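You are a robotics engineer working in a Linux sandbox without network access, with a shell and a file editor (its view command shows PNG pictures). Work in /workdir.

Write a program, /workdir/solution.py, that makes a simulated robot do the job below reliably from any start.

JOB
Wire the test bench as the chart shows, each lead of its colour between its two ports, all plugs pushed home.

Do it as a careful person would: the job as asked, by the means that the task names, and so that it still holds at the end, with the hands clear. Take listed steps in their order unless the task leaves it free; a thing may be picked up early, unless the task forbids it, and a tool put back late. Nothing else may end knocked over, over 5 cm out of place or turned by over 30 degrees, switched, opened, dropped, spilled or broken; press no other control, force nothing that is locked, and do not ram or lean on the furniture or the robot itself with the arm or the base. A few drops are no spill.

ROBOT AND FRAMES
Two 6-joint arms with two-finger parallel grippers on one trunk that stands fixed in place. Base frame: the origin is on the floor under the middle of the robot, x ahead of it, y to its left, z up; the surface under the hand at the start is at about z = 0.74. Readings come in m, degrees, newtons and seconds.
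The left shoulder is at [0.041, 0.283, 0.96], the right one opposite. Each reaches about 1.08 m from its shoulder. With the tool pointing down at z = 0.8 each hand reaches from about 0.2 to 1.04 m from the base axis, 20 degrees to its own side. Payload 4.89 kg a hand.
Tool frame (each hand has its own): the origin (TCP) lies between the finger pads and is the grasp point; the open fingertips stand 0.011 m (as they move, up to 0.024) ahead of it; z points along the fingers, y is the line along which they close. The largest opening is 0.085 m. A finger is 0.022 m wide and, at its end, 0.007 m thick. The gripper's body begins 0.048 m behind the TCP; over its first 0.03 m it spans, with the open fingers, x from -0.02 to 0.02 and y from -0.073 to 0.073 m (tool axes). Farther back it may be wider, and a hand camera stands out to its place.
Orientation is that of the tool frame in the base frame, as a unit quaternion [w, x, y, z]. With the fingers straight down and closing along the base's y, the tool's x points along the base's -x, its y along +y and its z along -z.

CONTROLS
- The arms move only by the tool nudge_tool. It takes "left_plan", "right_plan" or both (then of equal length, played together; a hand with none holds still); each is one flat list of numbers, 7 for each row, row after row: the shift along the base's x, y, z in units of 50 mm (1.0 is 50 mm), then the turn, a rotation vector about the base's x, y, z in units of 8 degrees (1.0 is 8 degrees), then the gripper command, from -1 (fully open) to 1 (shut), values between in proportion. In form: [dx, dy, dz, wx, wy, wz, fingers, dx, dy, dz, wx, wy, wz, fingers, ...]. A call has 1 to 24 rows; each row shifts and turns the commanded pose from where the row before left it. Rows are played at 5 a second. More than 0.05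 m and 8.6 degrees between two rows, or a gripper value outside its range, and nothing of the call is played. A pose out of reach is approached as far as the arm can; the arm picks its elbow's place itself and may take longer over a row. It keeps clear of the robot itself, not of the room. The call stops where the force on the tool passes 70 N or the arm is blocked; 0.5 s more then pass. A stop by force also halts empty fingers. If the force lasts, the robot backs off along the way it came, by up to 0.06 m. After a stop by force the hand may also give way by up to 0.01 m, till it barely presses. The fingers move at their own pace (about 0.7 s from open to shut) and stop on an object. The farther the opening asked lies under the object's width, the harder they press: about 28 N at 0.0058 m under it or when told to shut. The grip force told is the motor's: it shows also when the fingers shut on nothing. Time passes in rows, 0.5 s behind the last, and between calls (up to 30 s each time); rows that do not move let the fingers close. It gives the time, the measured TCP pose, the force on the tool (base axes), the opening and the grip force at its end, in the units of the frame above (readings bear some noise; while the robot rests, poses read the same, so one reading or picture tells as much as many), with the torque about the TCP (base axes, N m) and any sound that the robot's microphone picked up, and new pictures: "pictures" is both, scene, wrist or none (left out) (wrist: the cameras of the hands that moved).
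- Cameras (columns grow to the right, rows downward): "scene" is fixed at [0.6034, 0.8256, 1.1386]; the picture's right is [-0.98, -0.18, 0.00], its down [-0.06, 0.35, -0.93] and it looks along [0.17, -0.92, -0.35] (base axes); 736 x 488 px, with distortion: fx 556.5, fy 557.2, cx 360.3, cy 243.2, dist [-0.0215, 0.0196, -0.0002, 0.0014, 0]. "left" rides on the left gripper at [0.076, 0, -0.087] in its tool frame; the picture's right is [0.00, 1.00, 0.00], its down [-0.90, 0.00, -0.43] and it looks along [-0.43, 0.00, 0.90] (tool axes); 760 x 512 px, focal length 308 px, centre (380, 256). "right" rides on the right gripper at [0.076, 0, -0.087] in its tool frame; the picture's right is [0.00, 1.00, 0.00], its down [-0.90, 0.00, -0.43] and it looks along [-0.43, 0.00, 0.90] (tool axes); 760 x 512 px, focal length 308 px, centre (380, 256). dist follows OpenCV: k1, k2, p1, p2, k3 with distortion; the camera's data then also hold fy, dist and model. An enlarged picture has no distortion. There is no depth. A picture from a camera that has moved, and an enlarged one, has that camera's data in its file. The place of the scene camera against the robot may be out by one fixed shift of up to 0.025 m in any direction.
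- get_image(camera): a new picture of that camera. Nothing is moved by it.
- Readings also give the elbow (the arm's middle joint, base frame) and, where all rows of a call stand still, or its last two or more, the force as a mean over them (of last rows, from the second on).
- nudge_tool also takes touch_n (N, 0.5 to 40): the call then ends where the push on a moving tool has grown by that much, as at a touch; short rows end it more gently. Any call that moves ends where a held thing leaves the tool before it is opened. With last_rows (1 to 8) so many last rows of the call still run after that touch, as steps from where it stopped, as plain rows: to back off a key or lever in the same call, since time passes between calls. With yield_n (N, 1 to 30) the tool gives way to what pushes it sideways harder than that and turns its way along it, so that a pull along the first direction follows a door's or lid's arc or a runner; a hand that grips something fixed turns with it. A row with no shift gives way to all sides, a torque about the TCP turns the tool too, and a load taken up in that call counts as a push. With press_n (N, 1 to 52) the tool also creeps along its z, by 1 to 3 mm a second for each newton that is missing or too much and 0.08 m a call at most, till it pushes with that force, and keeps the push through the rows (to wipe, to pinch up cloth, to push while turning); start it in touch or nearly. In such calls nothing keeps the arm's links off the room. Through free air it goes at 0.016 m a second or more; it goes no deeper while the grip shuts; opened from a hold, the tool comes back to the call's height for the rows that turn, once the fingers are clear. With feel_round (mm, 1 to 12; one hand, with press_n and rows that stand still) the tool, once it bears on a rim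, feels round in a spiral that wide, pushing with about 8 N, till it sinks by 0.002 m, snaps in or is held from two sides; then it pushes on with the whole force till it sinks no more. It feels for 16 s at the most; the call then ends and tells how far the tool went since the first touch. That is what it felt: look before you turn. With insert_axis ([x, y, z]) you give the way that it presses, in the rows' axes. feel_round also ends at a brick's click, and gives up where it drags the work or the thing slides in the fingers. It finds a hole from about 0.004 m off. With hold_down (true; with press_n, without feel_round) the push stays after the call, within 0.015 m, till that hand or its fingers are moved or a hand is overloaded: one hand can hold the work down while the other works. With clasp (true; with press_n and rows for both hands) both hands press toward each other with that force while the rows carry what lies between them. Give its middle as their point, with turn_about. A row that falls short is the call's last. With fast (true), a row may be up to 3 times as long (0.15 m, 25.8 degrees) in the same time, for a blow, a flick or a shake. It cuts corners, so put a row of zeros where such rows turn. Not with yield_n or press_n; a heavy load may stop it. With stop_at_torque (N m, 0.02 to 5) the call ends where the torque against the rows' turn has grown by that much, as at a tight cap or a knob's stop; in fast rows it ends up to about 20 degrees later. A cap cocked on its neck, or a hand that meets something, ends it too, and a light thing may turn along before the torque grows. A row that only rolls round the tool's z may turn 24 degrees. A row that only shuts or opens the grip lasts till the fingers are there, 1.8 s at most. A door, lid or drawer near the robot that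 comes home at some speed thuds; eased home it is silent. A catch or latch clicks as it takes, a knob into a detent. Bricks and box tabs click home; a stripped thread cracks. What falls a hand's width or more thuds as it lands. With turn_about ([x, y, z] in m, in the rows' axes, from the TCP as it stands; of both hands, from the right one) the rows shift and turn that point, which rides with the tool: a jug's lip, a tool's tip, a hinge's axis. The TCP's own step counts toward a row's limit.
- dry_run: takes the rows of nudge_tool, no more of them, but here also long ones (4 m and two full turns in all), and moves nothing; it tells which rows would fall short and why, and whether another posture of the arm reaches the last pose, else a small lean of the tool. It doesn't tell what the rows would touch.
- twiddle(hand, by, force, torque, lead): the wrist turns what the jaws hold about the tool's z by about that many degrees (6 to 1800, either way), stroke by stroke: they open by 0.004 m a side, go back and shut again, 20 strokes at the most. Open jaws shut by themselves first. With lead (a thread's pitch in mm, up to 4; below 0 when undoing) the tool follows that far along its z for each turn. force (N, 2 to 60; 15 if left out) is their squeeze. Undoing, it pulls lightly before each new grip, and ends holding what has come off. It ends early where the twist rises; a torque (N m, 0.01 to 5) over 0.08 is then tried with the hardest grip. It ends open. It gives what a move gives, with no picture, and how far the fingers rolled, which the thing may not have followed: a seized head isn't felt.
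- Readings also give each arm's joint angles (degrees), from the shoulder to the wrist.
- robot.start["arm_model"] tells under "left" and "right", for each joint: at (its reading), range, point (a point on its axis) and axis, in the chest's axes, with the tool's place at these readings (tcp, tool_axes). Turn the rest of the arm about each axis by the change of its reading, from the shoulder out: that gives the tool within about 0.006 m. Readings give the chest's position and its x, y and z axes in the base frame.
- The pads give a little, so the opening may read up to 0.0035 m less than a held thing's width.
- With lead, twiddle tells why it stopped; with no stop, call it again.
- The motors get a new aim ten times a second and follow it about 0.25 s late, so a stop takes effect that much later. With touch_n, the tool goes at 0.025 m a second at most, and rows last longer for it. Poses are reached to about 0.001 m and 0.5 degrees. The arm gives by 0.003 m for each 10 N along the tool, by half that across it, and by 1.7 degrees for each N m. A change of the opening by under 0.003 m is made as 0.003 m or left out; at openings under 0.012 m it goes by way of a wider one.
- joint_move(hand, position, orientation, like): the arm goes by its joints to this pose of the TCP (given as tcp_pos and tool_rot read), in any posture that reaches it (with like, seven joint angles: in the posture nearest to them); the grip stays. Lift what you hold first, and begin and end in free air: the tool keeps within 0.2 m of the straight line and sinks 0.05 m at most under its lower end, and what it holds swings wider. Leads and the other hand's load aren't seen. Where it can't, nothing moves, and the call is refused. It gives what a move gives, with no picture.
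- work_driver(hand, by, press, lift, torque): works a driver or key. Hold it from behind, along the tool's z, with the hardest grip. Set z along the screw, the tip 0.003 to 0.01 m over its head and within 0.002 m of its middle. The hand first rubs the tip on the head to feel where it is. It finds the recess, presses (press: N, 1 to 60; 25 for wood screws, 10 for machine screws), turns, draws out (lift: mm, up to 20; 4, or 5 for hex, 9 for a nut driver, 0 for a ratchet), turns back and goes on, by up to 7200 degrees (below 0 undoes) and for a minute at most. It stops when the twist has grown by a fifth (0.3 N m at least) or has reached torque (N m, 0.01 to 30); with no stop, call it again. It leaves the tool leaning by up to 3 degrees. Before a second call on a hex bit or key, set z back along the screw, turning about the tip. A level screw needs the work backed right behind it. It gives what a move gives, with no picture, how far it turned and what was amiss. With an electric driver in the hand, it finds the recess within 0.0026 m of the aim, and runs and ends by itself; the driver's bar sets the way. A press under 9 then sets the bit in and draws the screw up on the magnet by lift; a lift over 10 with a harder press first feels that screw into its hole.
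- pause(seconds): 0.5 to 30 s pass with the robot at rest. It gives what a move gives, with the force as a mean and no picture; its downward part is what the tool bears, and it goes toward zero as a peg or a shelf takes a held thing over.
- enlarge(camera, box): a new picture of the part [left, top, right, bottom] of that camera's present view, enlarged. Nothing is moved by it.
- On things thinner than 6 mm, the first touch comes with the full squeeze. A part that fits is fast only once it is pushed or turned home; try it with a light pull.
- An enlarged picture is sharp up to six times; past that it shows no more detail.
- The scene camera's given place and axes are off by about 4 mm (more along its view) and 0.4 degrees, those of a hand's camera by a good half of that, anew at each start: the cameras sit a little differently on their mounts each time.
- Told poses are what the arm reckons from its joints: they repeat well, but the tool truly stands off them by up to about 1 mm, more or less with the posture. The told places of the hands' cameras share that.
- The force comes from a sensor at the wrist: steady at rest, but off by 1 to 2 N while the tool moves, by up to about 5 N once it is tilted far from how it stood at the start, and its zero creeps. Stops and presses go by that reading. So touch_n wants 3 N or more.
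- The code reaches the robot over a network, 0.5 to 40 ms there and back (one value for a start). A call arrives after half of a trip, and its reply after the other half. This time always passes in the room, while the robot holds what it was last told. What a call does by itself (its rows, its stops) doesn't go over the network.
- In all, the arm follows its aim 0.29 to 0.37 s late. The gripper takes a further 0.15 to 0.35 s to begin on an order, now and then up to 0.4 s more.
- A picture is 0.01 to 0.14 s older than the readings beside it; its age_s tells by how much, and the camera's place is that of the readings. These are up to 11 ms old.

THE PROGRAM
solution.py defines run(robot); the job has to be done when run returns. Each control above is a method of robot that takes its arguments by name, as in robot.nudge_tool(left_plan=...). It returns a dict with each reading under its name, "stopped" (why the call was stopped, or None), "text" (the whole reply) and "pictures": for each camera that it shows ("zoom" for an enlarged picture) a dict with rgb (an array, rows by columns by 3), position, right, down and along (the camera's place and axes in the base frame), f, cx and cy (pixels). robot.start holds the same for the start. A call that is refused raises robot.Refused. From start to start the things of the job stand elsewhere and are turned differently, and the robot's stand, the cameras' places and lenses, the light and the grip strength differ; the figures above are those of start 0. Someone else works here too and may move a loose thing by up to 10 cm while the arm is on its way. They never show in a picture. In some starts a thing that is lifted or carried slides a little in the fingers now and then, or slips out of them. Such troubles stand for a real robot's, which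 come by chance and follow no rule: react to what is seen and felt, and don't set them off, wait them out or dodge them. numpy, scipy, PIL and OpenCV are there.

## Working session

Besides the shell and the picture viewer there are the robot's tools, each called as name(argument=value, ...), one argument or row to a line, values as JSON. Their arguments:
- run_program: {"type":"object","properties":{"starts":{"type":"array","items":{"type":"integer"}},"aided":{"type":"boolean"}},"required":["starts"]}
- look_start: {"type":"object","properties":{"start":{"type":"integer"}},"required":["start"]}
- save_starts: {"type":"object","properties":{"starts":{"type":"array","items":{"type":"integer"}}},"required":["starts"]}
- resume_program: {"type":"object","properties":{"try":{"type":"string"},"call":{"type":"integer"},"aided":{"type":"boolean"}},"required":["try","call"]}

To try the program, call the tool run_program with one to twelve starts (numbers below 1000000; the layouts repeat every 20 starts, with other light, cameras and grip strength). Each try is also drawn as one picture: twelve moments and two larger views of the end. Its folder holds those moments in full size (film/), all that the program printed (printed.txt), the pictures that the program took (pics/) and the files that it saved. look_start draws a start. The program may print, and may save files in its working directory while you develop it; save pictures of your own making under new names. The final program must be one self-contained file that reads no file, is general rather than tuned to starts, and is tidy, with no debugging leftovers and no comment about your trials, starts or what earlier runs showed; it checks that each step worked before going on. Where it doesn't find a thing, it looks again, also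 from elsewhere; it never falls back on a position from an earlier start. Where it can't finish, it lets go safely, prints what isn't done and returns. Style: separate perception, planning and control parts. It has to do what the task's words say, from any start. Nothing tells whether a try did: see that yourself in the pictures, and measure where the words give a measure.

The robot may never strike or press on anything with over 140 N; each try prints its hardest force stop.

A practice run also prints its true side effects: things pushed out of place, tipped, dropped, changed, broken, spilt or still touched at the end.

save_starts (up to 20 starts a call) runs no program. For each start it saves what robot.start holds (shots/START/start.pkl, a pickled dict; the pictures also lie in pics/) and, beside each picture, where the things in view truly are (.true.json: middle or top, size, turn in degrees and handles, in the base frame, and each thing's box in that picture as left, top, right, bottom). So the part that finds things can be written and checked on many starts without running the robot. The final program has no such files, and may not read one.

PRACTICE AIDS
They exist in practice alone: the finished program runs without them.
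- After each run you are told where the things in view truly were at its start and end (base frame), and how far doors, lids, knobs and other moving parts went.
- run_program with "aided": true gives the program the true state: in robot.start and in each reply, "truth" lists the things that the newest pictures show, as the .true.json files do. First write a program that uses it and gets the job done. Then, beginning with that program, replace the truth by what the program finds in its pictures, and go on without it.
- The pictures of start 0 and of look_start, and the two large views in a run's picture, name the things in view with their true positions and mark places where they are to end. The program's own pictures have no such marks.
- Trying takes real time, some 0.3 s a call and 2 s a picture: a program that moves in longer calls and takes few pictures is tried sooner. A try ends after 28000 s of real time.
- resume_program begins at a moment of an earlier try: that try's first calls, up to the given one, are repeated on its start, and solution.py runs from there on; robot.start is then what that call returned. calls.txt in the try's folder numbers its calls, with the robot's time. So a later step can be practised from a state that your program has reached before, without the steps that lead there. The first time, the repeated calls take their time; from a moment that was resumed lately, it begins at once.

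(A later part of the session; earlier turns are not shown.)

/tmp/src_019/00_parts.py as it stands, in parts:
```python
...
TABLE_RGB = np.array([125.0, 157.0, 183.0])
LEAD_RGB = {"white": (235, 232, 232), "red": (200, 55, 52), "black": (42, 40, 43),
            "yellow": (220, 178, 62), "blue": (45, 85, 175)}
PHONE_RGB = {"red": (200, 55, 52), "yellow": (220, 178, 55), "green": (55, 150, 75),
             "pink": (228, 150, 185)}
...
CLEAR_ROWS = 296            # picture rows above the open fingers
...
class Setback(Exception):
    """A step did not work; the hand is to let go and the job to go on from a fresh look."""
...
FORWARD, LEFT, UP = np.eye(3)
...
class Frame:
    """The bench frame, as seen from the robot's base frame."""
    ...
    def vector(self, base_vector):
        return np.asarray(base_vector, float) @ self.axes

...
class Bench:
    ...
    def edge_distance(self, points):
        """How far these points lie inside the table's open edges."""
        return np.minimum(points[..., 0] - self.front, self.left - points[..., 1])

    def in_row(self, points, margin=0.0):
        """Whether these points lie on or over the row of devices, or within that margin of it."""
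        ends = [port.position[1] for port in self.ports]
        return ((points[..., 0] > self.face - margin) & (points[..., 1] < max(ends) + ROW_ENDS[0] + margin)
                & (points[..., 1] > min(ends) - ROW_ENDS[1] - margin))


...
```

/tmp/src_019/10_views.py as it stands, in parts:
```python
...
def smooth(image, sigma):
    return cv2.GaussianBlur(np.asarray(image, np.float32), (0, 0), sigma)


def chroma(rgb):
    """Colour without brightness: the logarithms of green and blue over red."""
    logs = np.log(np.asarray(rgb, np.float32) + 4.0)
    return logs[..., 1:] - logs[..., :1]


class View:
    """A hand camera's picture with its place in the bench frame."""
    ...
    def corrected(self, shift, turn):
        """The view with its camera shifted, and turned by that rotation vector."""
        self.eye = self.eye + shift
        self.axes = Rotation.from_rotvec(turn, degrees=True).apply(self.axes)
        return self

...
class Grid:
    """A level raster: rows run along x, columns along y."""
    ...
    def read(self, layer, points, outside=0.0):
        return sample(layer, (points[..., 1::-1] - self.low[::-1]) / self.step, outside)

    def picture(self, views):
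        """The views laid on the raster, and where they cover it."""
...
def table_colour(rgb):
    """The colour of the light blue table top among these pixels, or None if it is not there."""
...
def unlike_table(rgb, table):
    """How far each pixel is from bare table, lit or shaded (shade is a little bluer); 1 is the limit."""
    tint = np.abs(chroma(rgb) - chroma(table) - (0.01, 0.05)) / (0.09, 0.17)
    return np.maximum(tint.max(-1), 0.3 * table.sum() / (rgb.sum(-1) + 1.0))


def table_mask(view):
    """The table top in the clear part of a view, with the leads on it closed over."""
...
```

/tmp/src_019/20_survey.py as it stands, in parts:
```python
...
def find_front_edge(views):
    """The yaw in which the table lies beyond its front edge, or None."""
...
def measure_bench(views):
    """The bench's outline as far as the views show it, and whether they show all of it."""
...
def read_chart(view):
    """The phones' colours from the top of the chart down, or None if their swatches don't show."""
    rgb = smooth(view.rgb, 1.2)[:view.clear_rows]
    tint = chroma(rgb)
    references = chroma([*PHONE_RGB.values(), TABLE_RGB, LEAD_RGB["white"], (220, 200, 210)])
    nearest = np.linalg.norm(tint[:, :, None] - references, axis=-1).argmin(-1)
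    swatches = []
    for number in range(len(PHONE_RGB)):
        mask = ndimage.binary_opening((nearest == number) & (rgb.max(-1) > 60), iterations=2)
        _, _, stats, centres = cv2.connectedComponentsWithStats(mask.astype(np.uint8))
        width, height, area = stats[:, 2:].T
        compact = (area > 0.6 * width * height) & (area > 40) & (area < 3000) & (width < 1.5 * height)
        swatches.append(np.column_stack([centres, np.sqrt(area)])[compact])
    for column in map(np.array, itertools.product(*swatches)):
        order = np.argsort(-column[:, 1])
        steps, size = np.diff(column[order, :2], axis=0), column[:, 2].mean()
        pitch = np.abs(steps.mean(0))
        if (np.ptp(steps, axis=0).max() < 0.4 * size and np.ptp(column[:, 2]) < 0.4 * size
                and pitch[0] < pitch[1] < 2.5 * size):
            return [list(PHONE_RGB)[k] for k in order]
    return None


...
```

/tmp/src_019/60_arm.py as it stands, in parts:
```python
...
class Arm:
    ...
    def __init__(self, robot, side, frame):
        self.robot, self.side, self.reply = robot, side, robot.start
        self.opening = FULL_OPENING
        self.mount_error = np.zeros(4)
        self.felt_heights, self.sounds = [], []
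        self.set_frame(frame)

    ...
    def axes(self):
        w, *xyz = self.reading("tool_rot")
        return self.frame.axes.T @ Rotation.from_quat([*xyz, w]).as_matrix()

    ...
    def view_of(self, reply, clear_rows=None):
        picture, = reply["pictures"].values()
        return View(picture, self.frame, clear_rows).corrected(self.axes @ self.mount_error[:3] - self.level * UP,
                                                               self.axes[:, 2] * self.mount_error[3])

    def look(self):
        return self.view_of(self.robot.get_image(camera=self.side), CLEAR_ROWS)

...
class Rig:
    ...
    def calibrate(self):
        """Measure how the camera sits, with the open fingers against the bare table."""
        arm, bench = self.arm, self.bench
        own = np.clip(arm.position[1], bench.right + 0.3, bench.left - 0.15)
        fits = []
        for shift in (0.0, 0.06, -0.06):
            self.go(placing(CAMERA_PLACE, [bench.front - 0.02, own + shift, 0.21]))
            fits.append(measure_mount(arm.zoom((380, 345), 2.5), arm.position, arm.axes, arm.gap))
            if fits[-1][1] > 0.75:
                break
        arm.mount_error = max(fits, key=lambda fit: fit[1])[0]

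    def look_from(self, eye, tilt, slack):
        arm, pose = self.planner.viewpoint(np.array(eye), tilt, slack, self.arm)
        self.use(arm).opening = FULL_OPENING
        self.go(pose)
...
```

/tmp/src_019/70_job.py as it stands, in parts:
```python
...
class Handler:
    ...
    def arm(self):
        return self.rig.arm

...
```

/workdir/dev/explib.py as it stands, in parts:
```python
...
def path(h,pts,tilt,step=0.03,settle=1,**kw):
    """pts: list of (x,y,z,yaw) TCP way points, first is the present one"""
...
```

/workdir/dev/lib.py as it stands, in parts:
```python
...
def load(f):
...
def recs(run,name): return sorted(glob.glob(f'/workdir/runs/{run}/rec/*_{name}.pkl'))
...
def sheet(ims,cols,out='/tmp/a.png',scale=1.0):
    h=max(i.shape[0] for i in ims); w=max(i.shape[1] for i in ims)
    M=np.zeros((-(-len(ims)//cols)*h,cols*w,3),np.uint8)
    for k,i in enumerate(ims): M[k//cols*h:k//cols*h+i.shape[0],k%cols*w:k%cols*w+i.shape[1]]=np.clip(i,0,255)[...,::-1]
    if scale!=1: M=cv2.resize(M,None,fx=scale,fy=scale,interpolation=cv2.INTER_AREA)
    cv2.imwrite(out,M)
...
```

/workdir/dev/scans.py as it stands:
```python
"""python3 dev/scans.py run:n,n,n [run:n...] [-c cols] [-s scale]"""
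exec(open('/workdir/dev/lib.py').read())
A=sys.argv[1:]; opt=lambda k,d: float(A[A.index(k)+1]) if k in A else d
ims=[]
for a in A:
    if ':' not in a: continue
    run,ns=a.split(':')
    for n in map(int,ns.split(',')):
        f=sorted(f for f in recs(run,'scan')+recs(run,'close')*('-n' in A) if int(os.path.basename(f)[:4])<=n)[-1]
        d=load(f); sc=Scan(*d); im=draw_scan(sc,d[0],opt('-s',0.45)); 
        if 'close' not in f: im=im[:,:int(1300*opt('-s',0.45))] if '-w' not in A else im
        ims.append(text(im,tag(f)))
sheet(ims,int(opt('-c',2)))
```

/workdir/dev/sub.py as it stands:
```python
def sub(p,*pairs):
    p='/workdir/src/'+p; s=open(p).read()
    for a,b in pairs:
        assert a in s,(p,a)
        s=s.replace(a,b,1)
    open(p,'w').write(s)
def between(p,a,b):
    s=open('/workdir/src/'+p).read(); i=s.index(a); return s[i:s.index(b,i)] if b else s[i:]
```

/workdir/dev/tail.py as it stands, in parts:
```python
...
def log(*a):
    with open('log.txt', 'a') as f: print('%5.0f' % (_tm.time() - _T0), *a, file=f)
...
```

View /tmp/a.png

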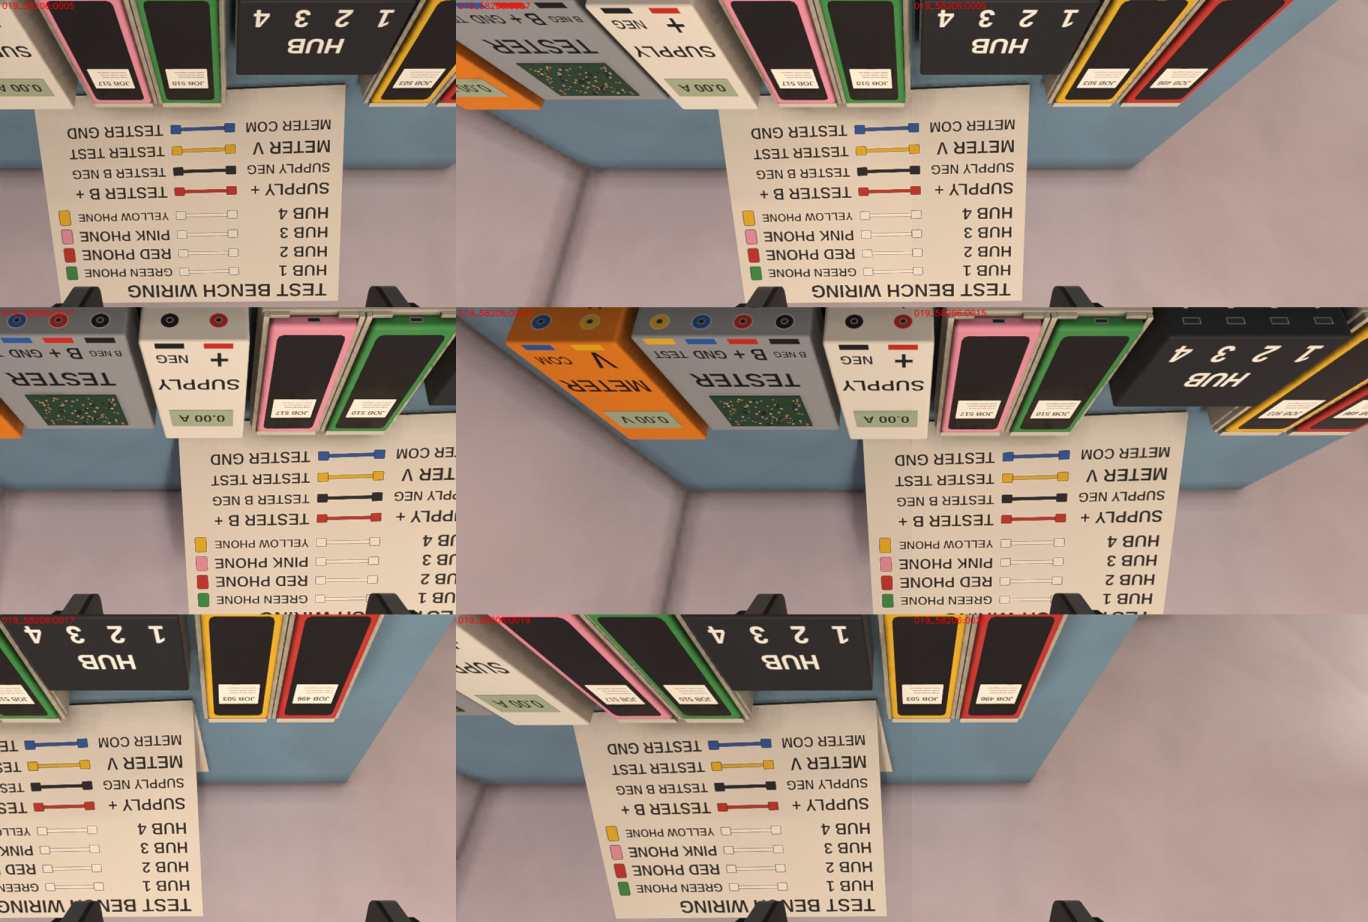

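```bash
cd /workdir && cat src/10_views.py | sed -n 1,140p; ls shots | wc -l; ls shots | sort -n | tail -5
```

```text
# ======================================================================================
# Perception: pictures
# ======================================================================================

def sample(image, pixels, outside=0.0):
    """The image's values at these (column, row) places."""
    pixels = np.asarray(pixels, np.float32)
    count = pixels.size // 2
    sheet = np.zeros((-(-count // 1024) * 1024, 2), np.float32)
    sheet[:count] = pixels.reshape(-1, 2)
    values = cv2.remap(image, sheet.reshape(-1, 1024, 2), None, cv2.INTER_LINEAR,
                       borderValue=(outside,) * 4)
    return values.reshape(len(sheet), -1)[:count].reshape(pixels.shape[:-1] + image.shape[2:])


def smooth(image, sigma):
    return cv2.GaussianBlur(np.asarray(image, np.float32), (0, 0), sigma)


def chroma(rgb):
    """Colour without brightness: the logarithms of green and blue over red."""
    logs = np.log(np.asarray(rgb, np.float32) + 4.0)
    return logs[..., 1:] - logs[..., :1]


class View:
    """A hand camera's picture with its place in the bench frame."""

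    def __init__(self, picture, frame, clear_rows=None):
        self.rgb = np.asarray(picture["rgb"], np.float32)
        self.eye = frame.point(picture["position"])
        self.axes = frame.vector([picture["right"], picture["down"], picture["along"]])
        self.focal = picture["f"]
        self.centre = np.array([picture["cx"], picture["cy"]]) - 0.5
        self.clear_rows = clear_rows or len(self.rgb)

    def corrected(self, shift, turn):
        """The view with its camera shifted, and turned by that rotation vector."""
        self.eye = self.eye + shift
        self.axes = Rotation.from_rotvec(turn, degrees=True).apply(self.axes)
        return self

    def project(self, points):
        local = (points - self.eye) @ self.axes.T
        return self.centre + self.focal * local[..., :2] / np.maximum(local[..., 2:], 1e-3)

    def shows(self, points):
        pixels = self.project(points)
        return ((pixels >= 1) & (pixels <= (self.rgb.shape[1] - 2, self.clear_rows - 2))).all(-1)

    def colours(self, points):
        return sample(self.rgb, self.project(points))

    def rays(self, pixels):
        return (pixels - self.centre) / self.focal @ self.axes[:2] + self.axes[2]

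    def beside(self, point, shift):
        """The point as far away as this one that shows so many pixels beside it."""
        return self.eye + np.linalg.norm(point - self.eye) * unit(self.rays(self.project(point) + shift))

    def on_table(self, pixels):
        """Where the rays of these pixels meet the table top's plane."""
        rays = self.rays(pixels)
        return self.eye - rays * self.eye[2] / np.minimum(rays[..., 2:], -1e-3)


class Grid:
    """A level raster: rows run along x, columns along y."""

    def __init__(self, low, high, step, z=0.0):
        self.low, self.step, self.z = np.asarray(low[:2], float), step, z
        self.x, self.y = (np.arange(a, b, step) for a, b in zip(low[:2], high[:2]))
        self.points = np.stack(np.broadcast_arrays(self.x[:, None], self.y, z), axis=-1)

    def read(self, layer, points, outside=0.0):
        return sample(layer, (points[..., 1::-1] - self.low[::-1]) / self.step, outside)

    def picture(self, views):
        """The views laid on the raster, and where they cover it."""
        rgb = np.zeros(self.points.shape, np.float32)
        seen = np.zeros(rgb.shape[:2], bool)
        for view in views:
            fresh = view.shows(self.points) & ~seen
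            if fresh.any():
                rgb[fresh] = view.colours(self.points[fresh])
                seen |= fresh
        return rgb, seen


def table_colour(rgb):
    """The colour of the light blue table top among these pixels, or None if it is not there."""
    pixels = rgb.reshape(-1, 3)[::5]
    tint = chroma(pixels)
    bluish = (tint[:, 0] > 0.06) & (tint[:, 1] > 0.1) & (pixels.sum(1) > 150)
    if bluish.sum() < 200:
        return None
    pixels, blueness = pixels[bluish], tint[bluish].sum(1)
    return np.median(pixels[blueness > np.percentile(blueness, 75) - 0.15], axis=0)


def unlike_table(rgb, table):
    """How far each pixel is from bare table, lit or shaded (shade is a little bluer); 1 is the limit."""
    tint = np.abs(chroma(rgb) - chroma(table) - (0.01, 0.05)) / (0.09, 0.17)
    return np.maximum(tint.max(-1), 0.3 * table.sum() / (rgb.sum(-1) + 1.0))


def table_mask(view):
    """The table top in the clear part of a view, with the leads on it closed over."""
    rgb = smooth(view.rgb, 1.5)[:view.clear_rows]
    table = table_colour(rgb)
    if table is None:
        return np.zeros(rgb.shape[:2], bool)
    mask = ndimage.binary_opening(unlike_table(rgb, table) < 1.0, iterations=2)
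    mask = cv2.morphologyEx(mask.astype(np.uint8), cv2.MORPH_CLOSE, np.ones((21, 21), np.uint8))
    labels, count = ndimage.label(mask)
    sizes = np.bincount(labels.ravel(), minlength=2)[1:]
    return labels == 1 + sizes.argmax()


def fit_outline(view, image, outline, placed, start, spread, reaches):
    """Move a model's outline onto the edges at which `image` falls off outward.

    `outline(values)` gives short pieces of the outline as pairs of the model's points, which
    run clockwise round it in the picture, and `placed(values, points)` puts such points in
    the bench frame.  `spread` is how well `start` is known, and `reaches` how many pixels
    the rounds search.  Returns the values and the share of the outline that lies on an edge.
    """
    image, start, spread = smooth(image, 1.0), np.array(start, float), np.array(spread, float)
    values = start.copy()
    for reach in reaches:
        pieces = outline(values)
        ends = view.project(placed(values, pieces))
        pixels, outward = ends.mean(1), unit(ends[:, 1] - ends[:, 0])[:, ::-1] * (1, -1)
        steps = np.arange(-reach - 1, reach + 1.25, 0.5)
        profiles = sample(image, pixels[:, None] + steps[:, None] * outward[:, None], np.nan)
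        fall, steps = np.nan_to_num(profiles[:, :-4] - profiles[:, 4:]).clip(0), steps[2:-2]
        peak = steps[(fall * np.exp(-(steps / reach) ** 2)).argmax(1)]
        near = fall ** 3 * (np.abs(steps - peak[:, None]) <= 1.5)
        offsets = (near * steps).sum(1) / (near.sum(1) + 1e-9)
20
15
16
17
18
19
```

save_starts(
  starts=[500000,500021,500042,500063,500084,500105,500126,500147,500168,500189,500210,500231,500252,500273,500294,500315,500336,500357,500378,500399],
)

```text
shots/500000: start.pkl, pics/000_scene.true.json, pics/000_right.true.json, pics/000_left.true.json
shots/500021: start.pkl, pics/000_scene.true.json, pics/000_right.true.json, pics/000_left.true.json
shots/500042: start.pkl, pics/000_scene.true.json, pics/000_right.true.json, pics/000_left.true.json
shots/500063: start.pkl, pics/000_scene.true.json, pics/000_right.true.json, pics/000_left.true.json
shots/500084: start.pkl, pics/000_scene.true.json, pics/000_right.true.json, pics/000_left.true.json
shots/500105: start.pkl, pics/000_scene.true.json, pics/000_right.true.json, pics/000_left.true.json
shots/500126: start.pkl, pics/000_scene.true.json, pics/000_right.true.json, pics/000_left.true.json
shots/500147: start.pkl, pics/000_scene.true.json, pics/000_right.true.json, pics/000_left.true.json
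shots/500168: start.pkl, pics/000_scene.true.json, pics/000_right.true.json, pics/000_left.true.json
shots/500189: start.pkl, pics/000_scene.true.json, pics/000_right.true.json, pics/000_left.true.json
shots/500210: start.pkl, pics/000_scene.true.json, pics/000_right.true.json, pics/000_left.true.json
shots/500231: start.pkl, pics/000_scene.true.json, pics/000_right.true.json, pics/000_left.true.json
shots/500252: start.pkl, pics/000_scene.true.json, pics/000_right.true.json, pics/000_left.true.json
shots/500273: start.pkl, pics/000_scene.true.json, pics/000_right.true.json, pics/000_left.true.json
shots/500294: start.pkl, pics/000_scene.true.json, pics/000_right.true.json, pics/000_left.true.json
shots/500315: start.pkl, pics/000_scene.true.json, pics/000_right.true.json, pics/000_left.true.json
shots/500336: start.pkl, pics/000_scene.true.json, pics/000_right.true.json, pics/000_left.true.json
shots/500357: start.pkl, pics/000_scene.true.json, pics/000_right.true.json, pics/000_left.true.json
shots/500378: start.pkl, pics/000_scene.true.json, pics/000_right.true.json, pics/000_left.true.json
shots/500399: start.pkl, pics/000_scene.true.json, pics/000_right.true.json, pics/000_left.true.json
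```

save_starts(
  starts=[600000,600021,600042,600063,600084,600105,600126,600147,600168,600189,600210,600231,600252,600273,600294,600315,600336,600357,600378,58206],
)

```text
shots/600000: start.pkl, pics/000_scene.true.json, pics/000_right.true.json, pics/000_left.true.json
shots/600021: start.pkl, pics/000_scene.true.json, pics/000_right.true.json, pics/000_left.true.json
shots/600042: start.pkl, pics/000_scene.true.json, pics/000_right.true.json, pics/000_left.true.json
shots/600063: start.pkl, pics/000_scene.true.json, pics/000_right.true.json, pics/000_left.true.json
shots/600084: start.pkl, pics/000_scene.true.json, pics/000_right.true.json, pics/000_left.true.json
shots/600105: start.pkl, pics/000_scene.true.json, pics/000_right.true.json, pics/000_left.true.json
shots/600126: start.pkl, pics/000_scene.true.json, pics/000_right.true.json, pics/000_left.true.json
shots/600147: start.pkl, pics/000_scene.true.json, pics/000_right.true.json, pics/000_left.true.json
shots/600168: start.pkl, pics/000_scene.true.json, pics/000_right.true.json, pics/000_left.true.json
shots/600189: start.pkl, pics/000_scene.true.json, pics/000_right.true.json, pics/000_left.true.json
shots/600210: start.pkl, pics/000_scene.true.json, pics/000_right.true.json, pics/000_left.true.json
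shots/600231: start.pkl, pics/000_scene.true.json, pics/000_right.true.json, pics/000_left.true.json
shots/600252: start.pkl, pics/000_scene.true.json, pics/000_right.true.json, pics/000_left.true.json
shots/600273: start.pkl, pics/000_scene.true.json, pics/000_right.true.json, pics/000_left.true.json
shots/600294: start.pkl, pics/000_scene.true.json, pics/000_right.true.json, pics/000_left.true.json
shots/600315: start.pkl, pics/000_scene.true.json, pics/000_right.true.json, pics/000_left.true.json
shots/600336: start.pkl, pics/000_scene.true.json, pics/000_right.true.json, pics/000_left.true.json
shots/600357: start.pkl, pics/000_scene.true.json, pics/000_right.true.json, pics/000_left.true.json
shots/600378: start.pkl, pics/000_scene.true.json, pics/000_right.true.json, pics/000_left.true.json
shots/58206: start.pkl, pics/000_scene.true.json, pics/000_right.true.json, pics/000_left.true.json
```

```bash
cd /workdir && cat > /tmp/cast.py <<'EOF'
exec(open('/workdir/dev/lib.py').read())
rows=[]
for f in sorted(glob.glob('/workdir/shots/*/start.pkl')):
    d=pickle.load(open(f,'rb')); s=int(f.split('/')[-2])
    vs=[View(d['pictures'][c],Frame(0.0),CLEAR_ROWS) for c in ('left','right')]
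    yaw=find_front_edge(vs)
    for c,v in zip('lr',vs):
        rgb=smooth(v.rgb,1.5)[:CLEAR_ROWS]; t=table_colour(rgb)
        m=ndimage.binary_erosion(table_mask(v)&(unlike_table(rgb,t)<0.7),iterations=5)
        noise=1.48*np.median(np.abs(v.rgb[:CLEAR_ROWS]-rgb)[m])
        rows.append((s,*t,*chroma(t),noise,np.nan if yaw is None else yaw,c=='r'))
R=np.array(rows,float)
print('pct',np.percentile(R[:,1:7],[0,2,10,50,90,98,100],axis=0).round(2))
for k,n in ((4,'g'),(5,'b'),(2,'bright'),(6,'noise')):
    o=np.argsort(R[:,k]); print(n,[(int(R[i,0]),'lr'[int(R[i,8])],round(R[i,k],2)) for i in [*o[:3],*o[-3:]]])
print(R[R[:,0]==58206].round(2)); print('yaws',sorted(set((int(r[0])%20,round(r[7])) for r in R if not abs(r[7])<1)))
print('b-g',np.percentile(R[:,5]-R[:,4],[0,2,50,98,100]))
EOF
python3 /tmp/cast.py
```

```text
pct [[ 79.1  103.93 116.81   0.11   0.16   0.67]
 [ 92.67 114.73 130.78   0.13   0.19   0.68]
 [100.34 126.12 145.53   0.16   0.26   0.73]
 [119.7  150.22 172.26   0.21   0.36   1.21]
 [142.29 172.81 200.64   0.26   0.42   2.06]
 [151.99 182.   217.05   0.28   0.47   2.31]
 [167.49 192.94 222.39   0.33   0.57   2.38]]
g [(500147, 'r', np.float64(0.11)), (500378, 'r', np.float64(0.12)), (58206, 'r', np.float64(0.13)), (4, 'l', np.float64(0.28)), (9, 'l', np.float64(0.32)), (500168, 'l', np.float64(0.33))]
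b [(500147, 'r', np.float64(0.16)), (58206, 'r', np.float64(0.18)), (18, 'r', np.float64(0.18)), (500294, 'l', np.float64(0.47)), (9, 'l', np.float64(0.55)), (500168, 'l', np.float64(0.57))]
bright [(8, 'l', np.float64(103.93)), (500294, 'r', np.float64(114.0)), (600042, 'r', np.float64(114.56)), (500210, 'l', np.float64(182.31)), (12, 'r', np.float64(186.58)), (500168, 'r', np.float64(192.94))]
noise [(500168, 'r', np.float64(0.67)), (600210, 'r', np.float64(0.68)), (500000, 'r', np.float64(0.68)), (600105, 'r', np.float64(2.31)), (600315, 'l', np.float64(2.32)), (600231, 'r', np.float64(2.38))]
[[58206.      93.41   115.02   129.55     0.2      0.32     1.85    -0.12     0.  ]
 [58206.     118.9    135.82   143.38     0.13     0.18     0.84    -0.12     1.  ]]
yaws [(16, 45)]
b-g [0.043  0.0569 0.1436 0.2085 0.2484]
```

```bash
cd /workdir && cat > /tmp/c.py <<'EOF'
exec(open('/workdir/dev/lib.py').read())
fs=recs('019_start58206','read_chart'); ims=[]
for f in fs[:1]+fs[7:8]:
  for g in (np.ones(3),TABLE_RGB/[118.9,135.8,143.4]):
    v=load(f)[0]; v.rgb=v.rgb*g
    rgb=smooth(v.rgb,1.2); tint=chroma(rgb)
    pal=[*PHONE_RGB.values(), TABLE_RGB, LEAD_RGB["white"], (220, 200, 210)]
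    n=np.linalg.norm(tint[:,:,None]-chroma(pal),axis=-1).argmin(-1)
    print(read_chart(v)); ims.append(np.array(pal)[n])
sheet(ims,2,scale=0.6)
EOF
python3 /tmp/c.py
```

```text
None
['green', 'red', 'pink', 'yellow']
None
['green', 'red', 'pink', 'yellow']
```

View /tmp/a.png

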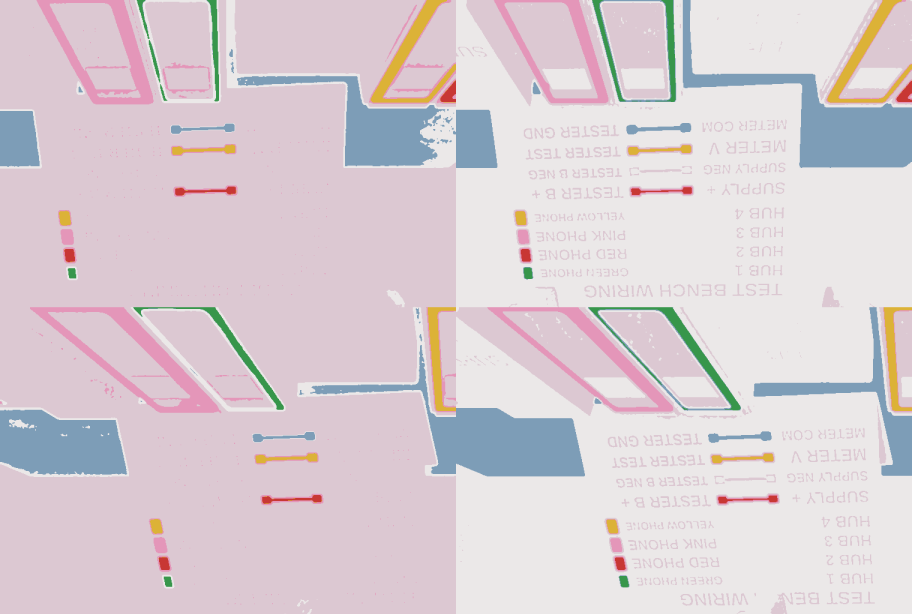

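```bash
cd /workdir && cat > /tmp/ed.py <<'EOF'
exec(open('/workdir/dev/sub.py').read())
sub('10_views.py',
('''    def corrected(self, shift, turn):
        """The view with its camera shifted, and turned by that rotation vector."""
        self.eye = self.eye + shift
''','''    def corrected(self, shift, turn, gains):
        """The view with its camera shifted, turned by that rotation vector, and its colours scaled."""
        self.rgb, self.eye = self.rgb * np.float32(gains), self.eye + shift
'''),
(between('10_views.py','    tint = chroma(pixels)\n    bluish','def unlike_table'),
'''    blueness = chroma(pixels).sum(1)
    bluish = (0.08 < blueness) & (blueness < 1.2) & (pixels.sum(1) > 150)
    if bluish.sum() < 200:
        return None
    return np.median(pixels[bluish & (blueness > np.percentile(blueness[bluish], 85) - 0.15)], axis=0)


'''))
sub('20_survey.py',('np.ptp(column[:, 2]) < 0.4 * size','np.ptp(column[:, 2]) < 0.6 * size'))
sub('60_arm.py',
('self.mount_error = np.zeros(4)','self.mount_error, self.gains = np.zeros(4), np.ones(3)'),
('''        return View(picture, self.frame, clear_rows).corrected(self.axes @ self.mount_error[:3] - self.level * UP,
                                                               self.axes[:, 2] * self.mount_error[3])
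''','''        return View(picture, self.frame, clear_rows).corrected(self.axes @ self.mount_error[:3] - self.level * UP,
                                                               self.axes[:, 2] * self.mount_error[3], self.gains)
'''),
('''        """Measure how the camera sits, with the open fingers against the bare table."""''',
'''        """Measure how the camera sits and shows colours, with the open fingers against the bare table."""'''),
('''        arm.mount_error = max(fits, key=lambda fit: fit[1])[0]
''','''        arm.mount_error = max(fits, key=lambda fit: fit[1])[0]
        table = table_colour(smooth(arm.look().rgb, 1.5)[:CLEAR_ROWS])
        if table is not None:
            arm.gains = TABLE_RGB / table
'''))
EOF
python3 /tmp/ed.py; cat > /tmp/cast2.py <<'EOF'
exec(open('/workdir/dev/lib.py').read())
rng=np.random.default_rng(0); bad=0;n=0;err=[]
for f in sorted(glob.glob('/workdir/shots/*/start.pkl'))[::2]:
    d=pickle.load(open(f,'rb')); s=int(f.split('/')[-2]); ref=None
    for g,b,k in ((0.21,0.36,1.0),(0.06,0.07,0.65),(0.37,0.65,1.3),(0.08,0.08,1.35),(0.35,0.64,0.6)):
        vs=[View(d['pictures'][c],Frame(0.0),CLEAR_ROWS) for c in ('left','right')]
        for v in vs:
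            t=table_colour(smooth(v.rgb,1.5)[:CLEAR_ROWS]); v.rgb=np.clip(v.rgb*(k*154*np.exp([-g,0,b-g])-4)/t,0,255).astype(np.float32)
        yaw=find_front_edge(vs); n+=1
        if yaw is None: bad+=1; print(s,g,b,k,'none'); continue
        ws=[View(d['pictures'][c],Frame(yaw),CLEAR_ROWS) for c in ('left','right')]
        for w,v in zip(ws,vs): w.rgb=v.rgb
        B,_=measure_bench(ws); r=np.array([yaw,B.front,B.face,B.left,B.right])
        if ref is None: ref=r
        elif abs(r[0]-ref[0])>0.5 or abs(r-ref)[1:].max()>0.02: bad+=1; print(s,g,b,k,r,ref)
print(bad,n)
ok=[0,0]
for r in sorted(glob.glob('/workdir/runs/01[0-9]_start*')):
    fs=recs(os.path.basename(r),'read_chart')
    if not fs: continue
    v=load(fs[0])[0]; o=v.rgb.copy(); t=table_colour(smooth(o,1.5)); res=''
    for e in [np.zeros(3)]+[np.array(a) for a in ((0.06,0,-0.06),(-0.06,0,0.06),(0,0.05,0),(0,-0.05,0))]:
        v.rgb=(o*TABLE_RGB/t*np.exp(e)).astype(np.float32); c=read_chart(v); res+='.' if c==['green','red','pink','yellow'] else '-' if c is None else 'X'
    print(os.path.basename(r)[9:],len(fs),res,end=' | ')
EOF
time python3 /tmp/cast2.py
```

```text
4 0.37 0.65 1.3 [ 0.0537  0.62    0.9     0.408  -0.582 ] [ 0.0608  0.62    0.9     0.456  -0.582 ]
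500126 0.37 0.65 1.3 [-0.3958  0.62    0.9     0.36   -0.638 ] [-0.3568  0.62    0.9     0.41   -0.638 ]Traceback (most recent call last):
  File "/tmp/cast2.py", line 13, in <module>
    B,_=measure_bench(ws); r=np.array([yaw,B.front,B.face,B.left,B.right])
        ~~~~~~~~~~~~~^^^^
  File "/workdir/src/20_survey.py", line 44, in measure_bench
    right, left = np.nonzero(table[strip].sum(0) > 20)[0][[0, -1]]
                  ~~~~~~~~~~~~~~~~~~~~~~~~~~~~~~~~~~~~~~~^^^^^^^^^
IndexError: index 0 is out of bounds for axis 0 with size 0

real	0m18.737s
user	0m29.708s
sys	0m1.059s
```

```bash
cd /workdir && cat > /tmp/ed.py <<'EOF'
exec(open('/workdir/dev/sub.py').read())
sub('20_survey.py',('''    right, left = np.nonzero(table[strip].sum(0) > 20)[0][[0, -1]]
''','''    columns = np.nonzero(table[strip].sum(0) > 20)[0]
    if not len(columns):
        raise Setback("the table top does not show")
    right, left = columns[[0, -1]]
'''))
EOF
python3 /tmp/ed.py; sed -i 's/(0.37,0.65,1.3)/(0.35,0.62,1.2)/; s/^        B,_=measure_bench(ws); r=/        try: B,_=measure_bench(ws)\n        except Setback: print(s,g,b,k,"setback",yaw); continue\n        r=/' /tmp/cast2.py; time python3 /tmp/cast2.py
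```

```text
500168 0.35 0.62 1.2 setback -0.19945268332958221
500168 0.35 0.64 0.6 setback -0.18768425285816193
500336 0.35 0.62 1.2 [-45.3286   0.384    0.664    0.396   -0.102 ] [45.1304  0.618   0.898   0.354  -0.172 ]
500336 0.35 0.64 0.6 [-45.3406   0.384    0.664    0.396   -0.102 ] [45.1304  0.618   0.898   0.354  -0.172 ]
600168 0.35 0.64 0.6 setback 0.032816555351018906
600210 0.35 0.64 0.6 [-0.3076  0.686   0.966   0.412  -0.384 ] [ 0.0349  0.616   0.896   0.408  -0.636 ]
3 150
0 1 ..... | 4 1 ..... | 0 1 ..... | 14 1 ..... | 16 1 ..... | 8 1 ..... | 0 1 ..... | 1 1 ..... | 12 1 ..... | 14 1 ..... | 19 1 ..... | 7 1 ..... | 0 1 ..... | 1 1 ..... | 14 1 ..... | 8 1 ..... | 11 1 ..... | 13 1 ..... | 17 1 ..... | 18 4 ..-.. | 2 1 ..... | 3 1 ..... | 5 1 ..... | 9 1 ..... | 143715 1 ..... | 265512 1 ..... | 356719 1 ..... | 412907 1 ..... | 58206 15 ..... | 731204 1 ..... | 870016 1 ..... | 990010 1 ..... | 
real	1m35.151s
user	1m58.569s
sys	0m6.025s
```

```bash
cd /workdir && cat > /tmp/c.py <<'EOF'
exec(open('/workdir/dev/lib.py').read())
ims=[]
for s in (500168,500336,600210):
    d=pickle.load(open(f'/workdir/shots/{s}/start.pkl','rb'))
    for c in ('left','right'):
        v=View(d['pictures'][c],Frame(0.0),CLEAR_ROWS); rgb=smooth(v.rgb,1.5)[:CLEAR_ROWS]; t=table_colour(rgb)
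        rel=(chroma(rgb)-chroma(t)).sum(-1)[rgb.sum(-1)>150]
        print(s,c,t.round(),np.histogram(rel,np.arange(-0.9,0.51,0.1))[0]*100//rel.size)
        v.rgb=np.clip(v.rgb*(0.6*154*np.exp([-0.35,0,0.29])-4)/t,0,255).astype(np.float32)
        print('   ',table_colour(smooth(v.rgb,1.5)[:CLEAR_ROWS]))
        ims+= [rgb, v.rgb[:CLEAR_ROWS]*(0.6+1.0*table_mask(v)[...,None])]
sheet(ims,4,scale=0.45)
EOF
python3 /tmp/c.py
```

```text
500168 left [121. 168. 217.] [55  3 10  1  1  0  0  0  6  7  0  0  0  0]
    [ 61.1229  88.3832 119.4362]
500168 right [167. 193. 222.] [36 11 25  7  0  0  0  0  2  9  0  0  0  0]
    [ 65.9136  80.3025 102.4851]
500336 left [118. 149. 175.] [21  1 16  4  1  1  0  1 19 19  0  0  0  0]
    [ 61.1679  88.4432 119.4922]
500336 right [126. 157. 182.] [43  4 25  3  1  0  0  0  1  7  0  0  0  0]
    [ 70.1336  82.2082 101.0956]
600210 left [125. 155. 178.] [30  4  4  1  1  0  0  1  8 14  0  0  0  0]
    [ 61.1202  88.3608 119.4058]
600210 right [110. 136. 158.] [33  5 25  2  0  0  0  0  3  6  0  0  0  0]
    [ 69.2288  81.4407 100.8194]
```

View /tmp/a.png

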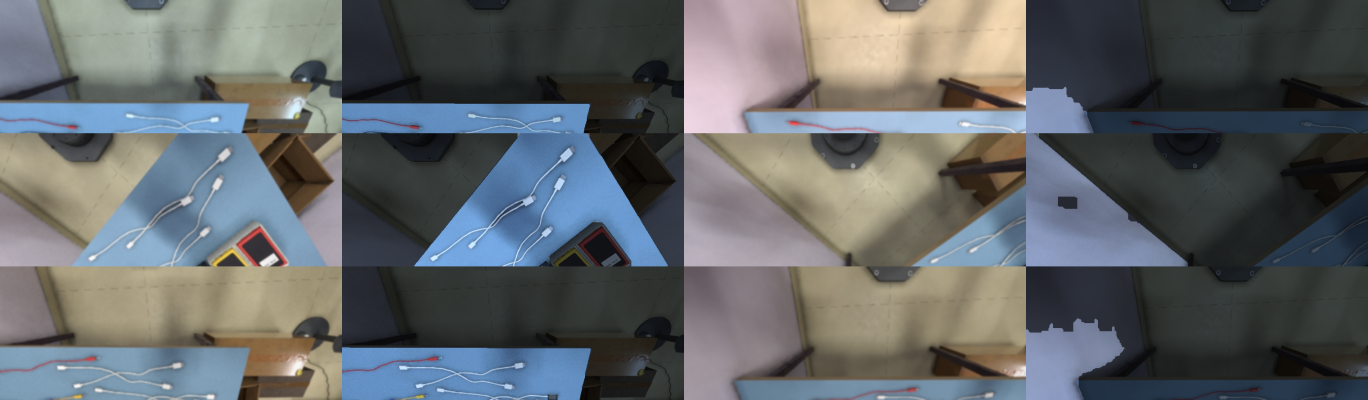

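```bash
cd /workdir && cat > /tmp/ed.py <<'EOF'
exec(open('/workdir/dev/sub.py').read())
sub('10_views.py',
(between('10_views.py','    """The colour of the light blue','def unlike_table'),
'''    """The colour of the table top, the bluest large part of these pixels; or None if it is not there."""
    pixels = rgb.reshape(-1, 3)[::5]
    blueness = chroma(pixels).sum(1) * (pixels.sum(1) > 120)
    for level in np.arange(1.1, 0.15, -0.05):
        if np.sum(np.abs(blueness - level) < 0.075) > max(0.03 * len(pixels), 200):
            return np.median(pixels[(blueness > max(level - 0.25, 0.05)) & (blueness < level + 0.075)], axis=0)
    return None


'''))
EOF
python3 /tmp/ed.py; time python3 /tmp/cast2.py; cat > /tmp/c.py <<'EOF'
exec(open('/workdir/dev/lib.py').read())
new=table_colour
exec(open('/tmp/src_019/10_views.py').read()); old=table_colour
D=[]
for f in (recs('019_*','close')[::3]+recs('019_*','scan')[::8]):
    a=load(f); g=Grid(a[2],a[3],a[4],0.003); rgb,seen=g.picture(a[0]); rgb=smooth(rgb,0.7)[seen&(a[1].edge_distance(g.points)>0.003)&~a[1].in_row(g.points,0.007)]
    D.append(np.abs(np.log(new(rgb)/old(rgb))).max())
print(len(D),np.percentile(D,[50,90,99,100]))
EOF
python3 /tmp/c.py
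```

```text
0 150
0 1 ..-.. | 4 1 ..... | 0 1 ..... | 14 1 ..... | 16 1 ..... | 8 1 ..... | 0 1 ..... | 1 1 ..... | 12 1 ..... | 14 1 ..... | 19 1 ..... | 7 1 ..... | 0 1 ..-.. | 1 1 ..... | 14 1 ..... | 8 1 ..... | 11 1 ..... | 13 1 ..... | 17 1 ..... | 18 4 ..-.. | 2 1 ..... | 3 1 ..... | 5 1 ..... | 9 1 ..... | 143715 1 ..... | 265512 1 ..... | 356719 1 ..... | 412907 1 ..... | 58206 15 ..... | 731204 1 ..... | 870016 1 ..... | 990010 1 ..... | 56 [0.0007 0.0148 0.0285 0.0307]
real	1m30.455s
user	1m54.635s
sys	0m5.641s
```

```bash
cd /workdir && for r in runs/019_*; do echo "== $r"; grep -E 'SETBACK|PUSH.*False|heard: .*(pop|thud)|left the tool|>> (clear|rake|press)|RESET' $r/log.txt | cut -c1-170 | head -12; done; grep -h LAND runs/019_*/log.txt | awk '{$1="";print}' | awk '{gsub(/[\[\]]/," "); e=sqrt($4*$4+$5*$5); if (e>20 || $7>25 || $7<-25) print}'; grep -h measure_hold runs/019_*/log.txt | sed -E 's/.*tilt/tilt/' | awk '{t[NR]=$2; if($6<0.5||$2>31||$2<14||$4<0.3||$4>6)print} END{print NR}'
```

```text
== runs/019_start143715
  599 PUSH right test False from [-5.2  0.7 -0.1] to [11.7  0.2 -0.8] port [ 0.9027 -0.3298  0.04  ] tilt 23 prot 3.9
  674 >> clear left white wide (0.913,0.353,77) -> [0.658  0.3515] yaw 90 rough False
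 1144 !! SETBACK no plug was found that can be taken
 1148 >> plug_in left RESET -> hub port 2 roll 0 landing [0.7231 0.323  0.    ]
 1163    mv l t830 21 [0.8443 0.0756 0.0627] -0.0 19.9 -0.2 F [ 0.4 -0.   1.2] gap 0.016   heard: pop
== runs/019_start265512
  664 >> clear left white wide (0.839,0.176,81) -> [ 0.673  -0.1615] yaw -90 rough False
  715 >> clear left white wide (0.785,0.235,69) -> [0.703  0.2335] yaw 90 rough False
== runs/019_start356719
  658 >> clear left white wide (0.813,0.264,79) -> [0.6604 0.2195] yaw 100 rough False
  704 >> clear right white narrow (0.777,-0.125,-101) -> [ 0.6606 -0.1015] yaw 100 rough False
== runs/019_start412907
  157 >> plug_in right RESET -> the right blue socket roll -20 landing [ 0.8141 -0.2353  0.    ]
  175    mv r t113 21 [ 0.8434 -0.5125  0.0605] -0.2 20.4 -19.8 F [ 0.1  1.  -0.7] gap 0.0099   heard: pop
  401 >> plug_in right RESET -> the right yellow socket roll -12 landing [ 0.8138 -0.1951  0.    ]
  419    mv r t256 21 [ 0.8426 -0.475   0.0612] -0.1 20.1 -12.0 F [-0.1  0.8 -0.8] gap 0.0099   heard: pop
  835 >> clear right white narrow (0.851,-0.080,-92) -> [0.673  0.2405] yaw 90 rough False
 1229 >> clear left white narrow (0.674,0.248,90) -> [0.7474 0.2405] yaw 80 rough False
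== runs/019_start58206
   81 !! SETBACK the chart could not be read
== runs/019_start731204
  140 >> plug_in right RESET -> the right yellow socket roll -12 landing [ 0.7917 -0.1483  0.    ]
  157    mv r t106 21 [ 0.8456 -0.4227  0.0614] 0.0 20.2 -11.9 F [0.2 0.5 0.3] gap 0.0101   heard: pop
== runs/019_start870016
   63 >> rake left yellow test (0.857,-0.288,96) from [ 0.8698 -0.2881  0.0263] to [ 0.8328 -0.2881  0.0263]
  146 PUSH left test False from [-5.3 -0.5 -0.6] to [ 0.7 -1.3 -1.9] port [ 0.9028 -0.5743  0.04  ] tilt 15 prot 3.4
  703 >> clear left white wide (0.833,0.146,93) -> [ 0.7476 -0.0545] yaw 80 rough False
== runs/019_start990010
  795 PUSH right narrow False from [-5.1 -0.4  0.3] to [ 2.8 -0.2 -0.6] port [ 0.9053 -0.1441  0.04  ] tilt 19 prot 2.3
 LAND yellow err  -60. -49.  yaw -14 score 0.89 crowd 0.00
 LAND white err  -14. -23.  yaw -28 score 0.94 crowd 0.00
 LAND white none
 LAND white none
 LAND white err  10. -5.  yaw -27 score 0.95 crowd 0.00
 LAND red err   4. -18.  yaw -32 score 0.86 crowd 0.00
 LAND white err   47. -13.  yaw 32 score 0.95 crowd 0.00
 LAND white err  -41. 22.  yaw 7 score 0.97 crowd 0.00
 LAND white err  -15. -19.  yaw -24 score 0.96 crowd 0.00
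 LAND blue err   20. -24.  yaw -37 score 0.87 crowd 0.00
 LAND yellow err   7. -11.  yaw -31 score 0.90 crowd 0.15
 LAND yellow err  -10. -30.  yaw -28 score 0.89 crowd 0.00
 LAND white err  11. 5.  yaw 32 score 0.97 crowd 0.00
 LAND white err  -19. -23.  yaw -25 score 0.96 crowd 0.00
 LAND yellow err  -41. -44.  yaw 49 score 0.88 crowd 0.00
 LAND yellow err   12. -15.  yaw -29 score 0.89 crowd 0.00
 LAND blue err   1. -27.  yaw -32 score 0.88 crowd 0.00
 LAND black err  -19. -16.  yaw -16 score 0.80 crowd 0.00
 LAND white err  -2. 21.  yaw 34 score 0.97 crowd 0.00
 LAND white err  8. 8.  yaw 28 score 0.96 crowd 0.00
 LAND white err  -15. -19.  yaw -24 score 0.96 crowd 0.00
 LAND white err  -33. -22.  yaw -10 score 0.96 crowd 0.00
 LAND yellow err  -11. -23.  yaw -22 score 0.92 crowd 0.00
 LAND white err   -4. -24.  yaw -31 score 0.96 crowd 0.00
 LAND black err   7. -20.  yaw -31 score 0.80 crowd 0.00
 LAND white err   6. -3.  yaw 26 score 0.96 crowd 0.00
118
```

```bash
cd /workdir && grep -nE 'LAND|TRACE|REC [0-9]+ scan|>> plug_in|SETBACK' runs/019_start143715/log.txt | tail -24 | cut -c1-260 | head -16; python3 dev/scans.py 019_start143715:$(grep -B6 -E 'LAND white none' runs/019_start143715/log.txt | grep -oE 'REC [0-9]+ scan' | awk '{printf "%s,",$2}' | sed 's/,$//') -c 1 -s 0.7
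```

```text
387:  956 TRACE white [30.   2.5] [[0.678, -0.083], [0.68, 0.019]]
388:  957 TRACE white [ 2.4 30. ] [[0.678, -0.083], [0.68, 0.019]]
390:  957 >> plug_in left white wide (0.732,0.247,80) -> hub port 4 roll 0 landing [0.7923 0.281  0.    ]
393:  963 REC 164 scan whiW(0.731,0.248,81|0.97|0.00)
417: 1029 REC 172 scan whiW(0.658,0.353,91|0.97|0.00) whiN(0.679,0.019,-86|0.95|0.00) whiN(0.779,0.259,78|0.94|0.00)
418: 1029 TRACE white [4.5] [[0.779, 0.259]]
419: 1029 LAND white err [-14. -23.] yaw -28 score 0.94 crowd 0.00
420: 1029 >> plug_in left white narrow (0.779,0.259,78) -> the yellow phone roll 0 landing None
422: 1033 REC 176 scan whiN(0.779,0.259,79|0.97|0.00)
445: 1078 REC 184 scan whiN(0.680,0.019,-86|0.96|0.00) whiW(0.658,0.353,90|0.92|0.00)
446: 1079 TRACE white [1.8] [[0.68, 0.019]]
448: 1079 >> plug_in left white wide (0.658,0.353,90) -> hub port 2 roll 0 landing [0.702 0.309 0.   ]
450: 1083 REC 188 scan whiW(0.657,0.353,91|0.97|0.00)
474: 1144 REC 196 scan 
475: 1144 LAND white none
476: 1144 !! SETBACK no plug was found that can be taken
```

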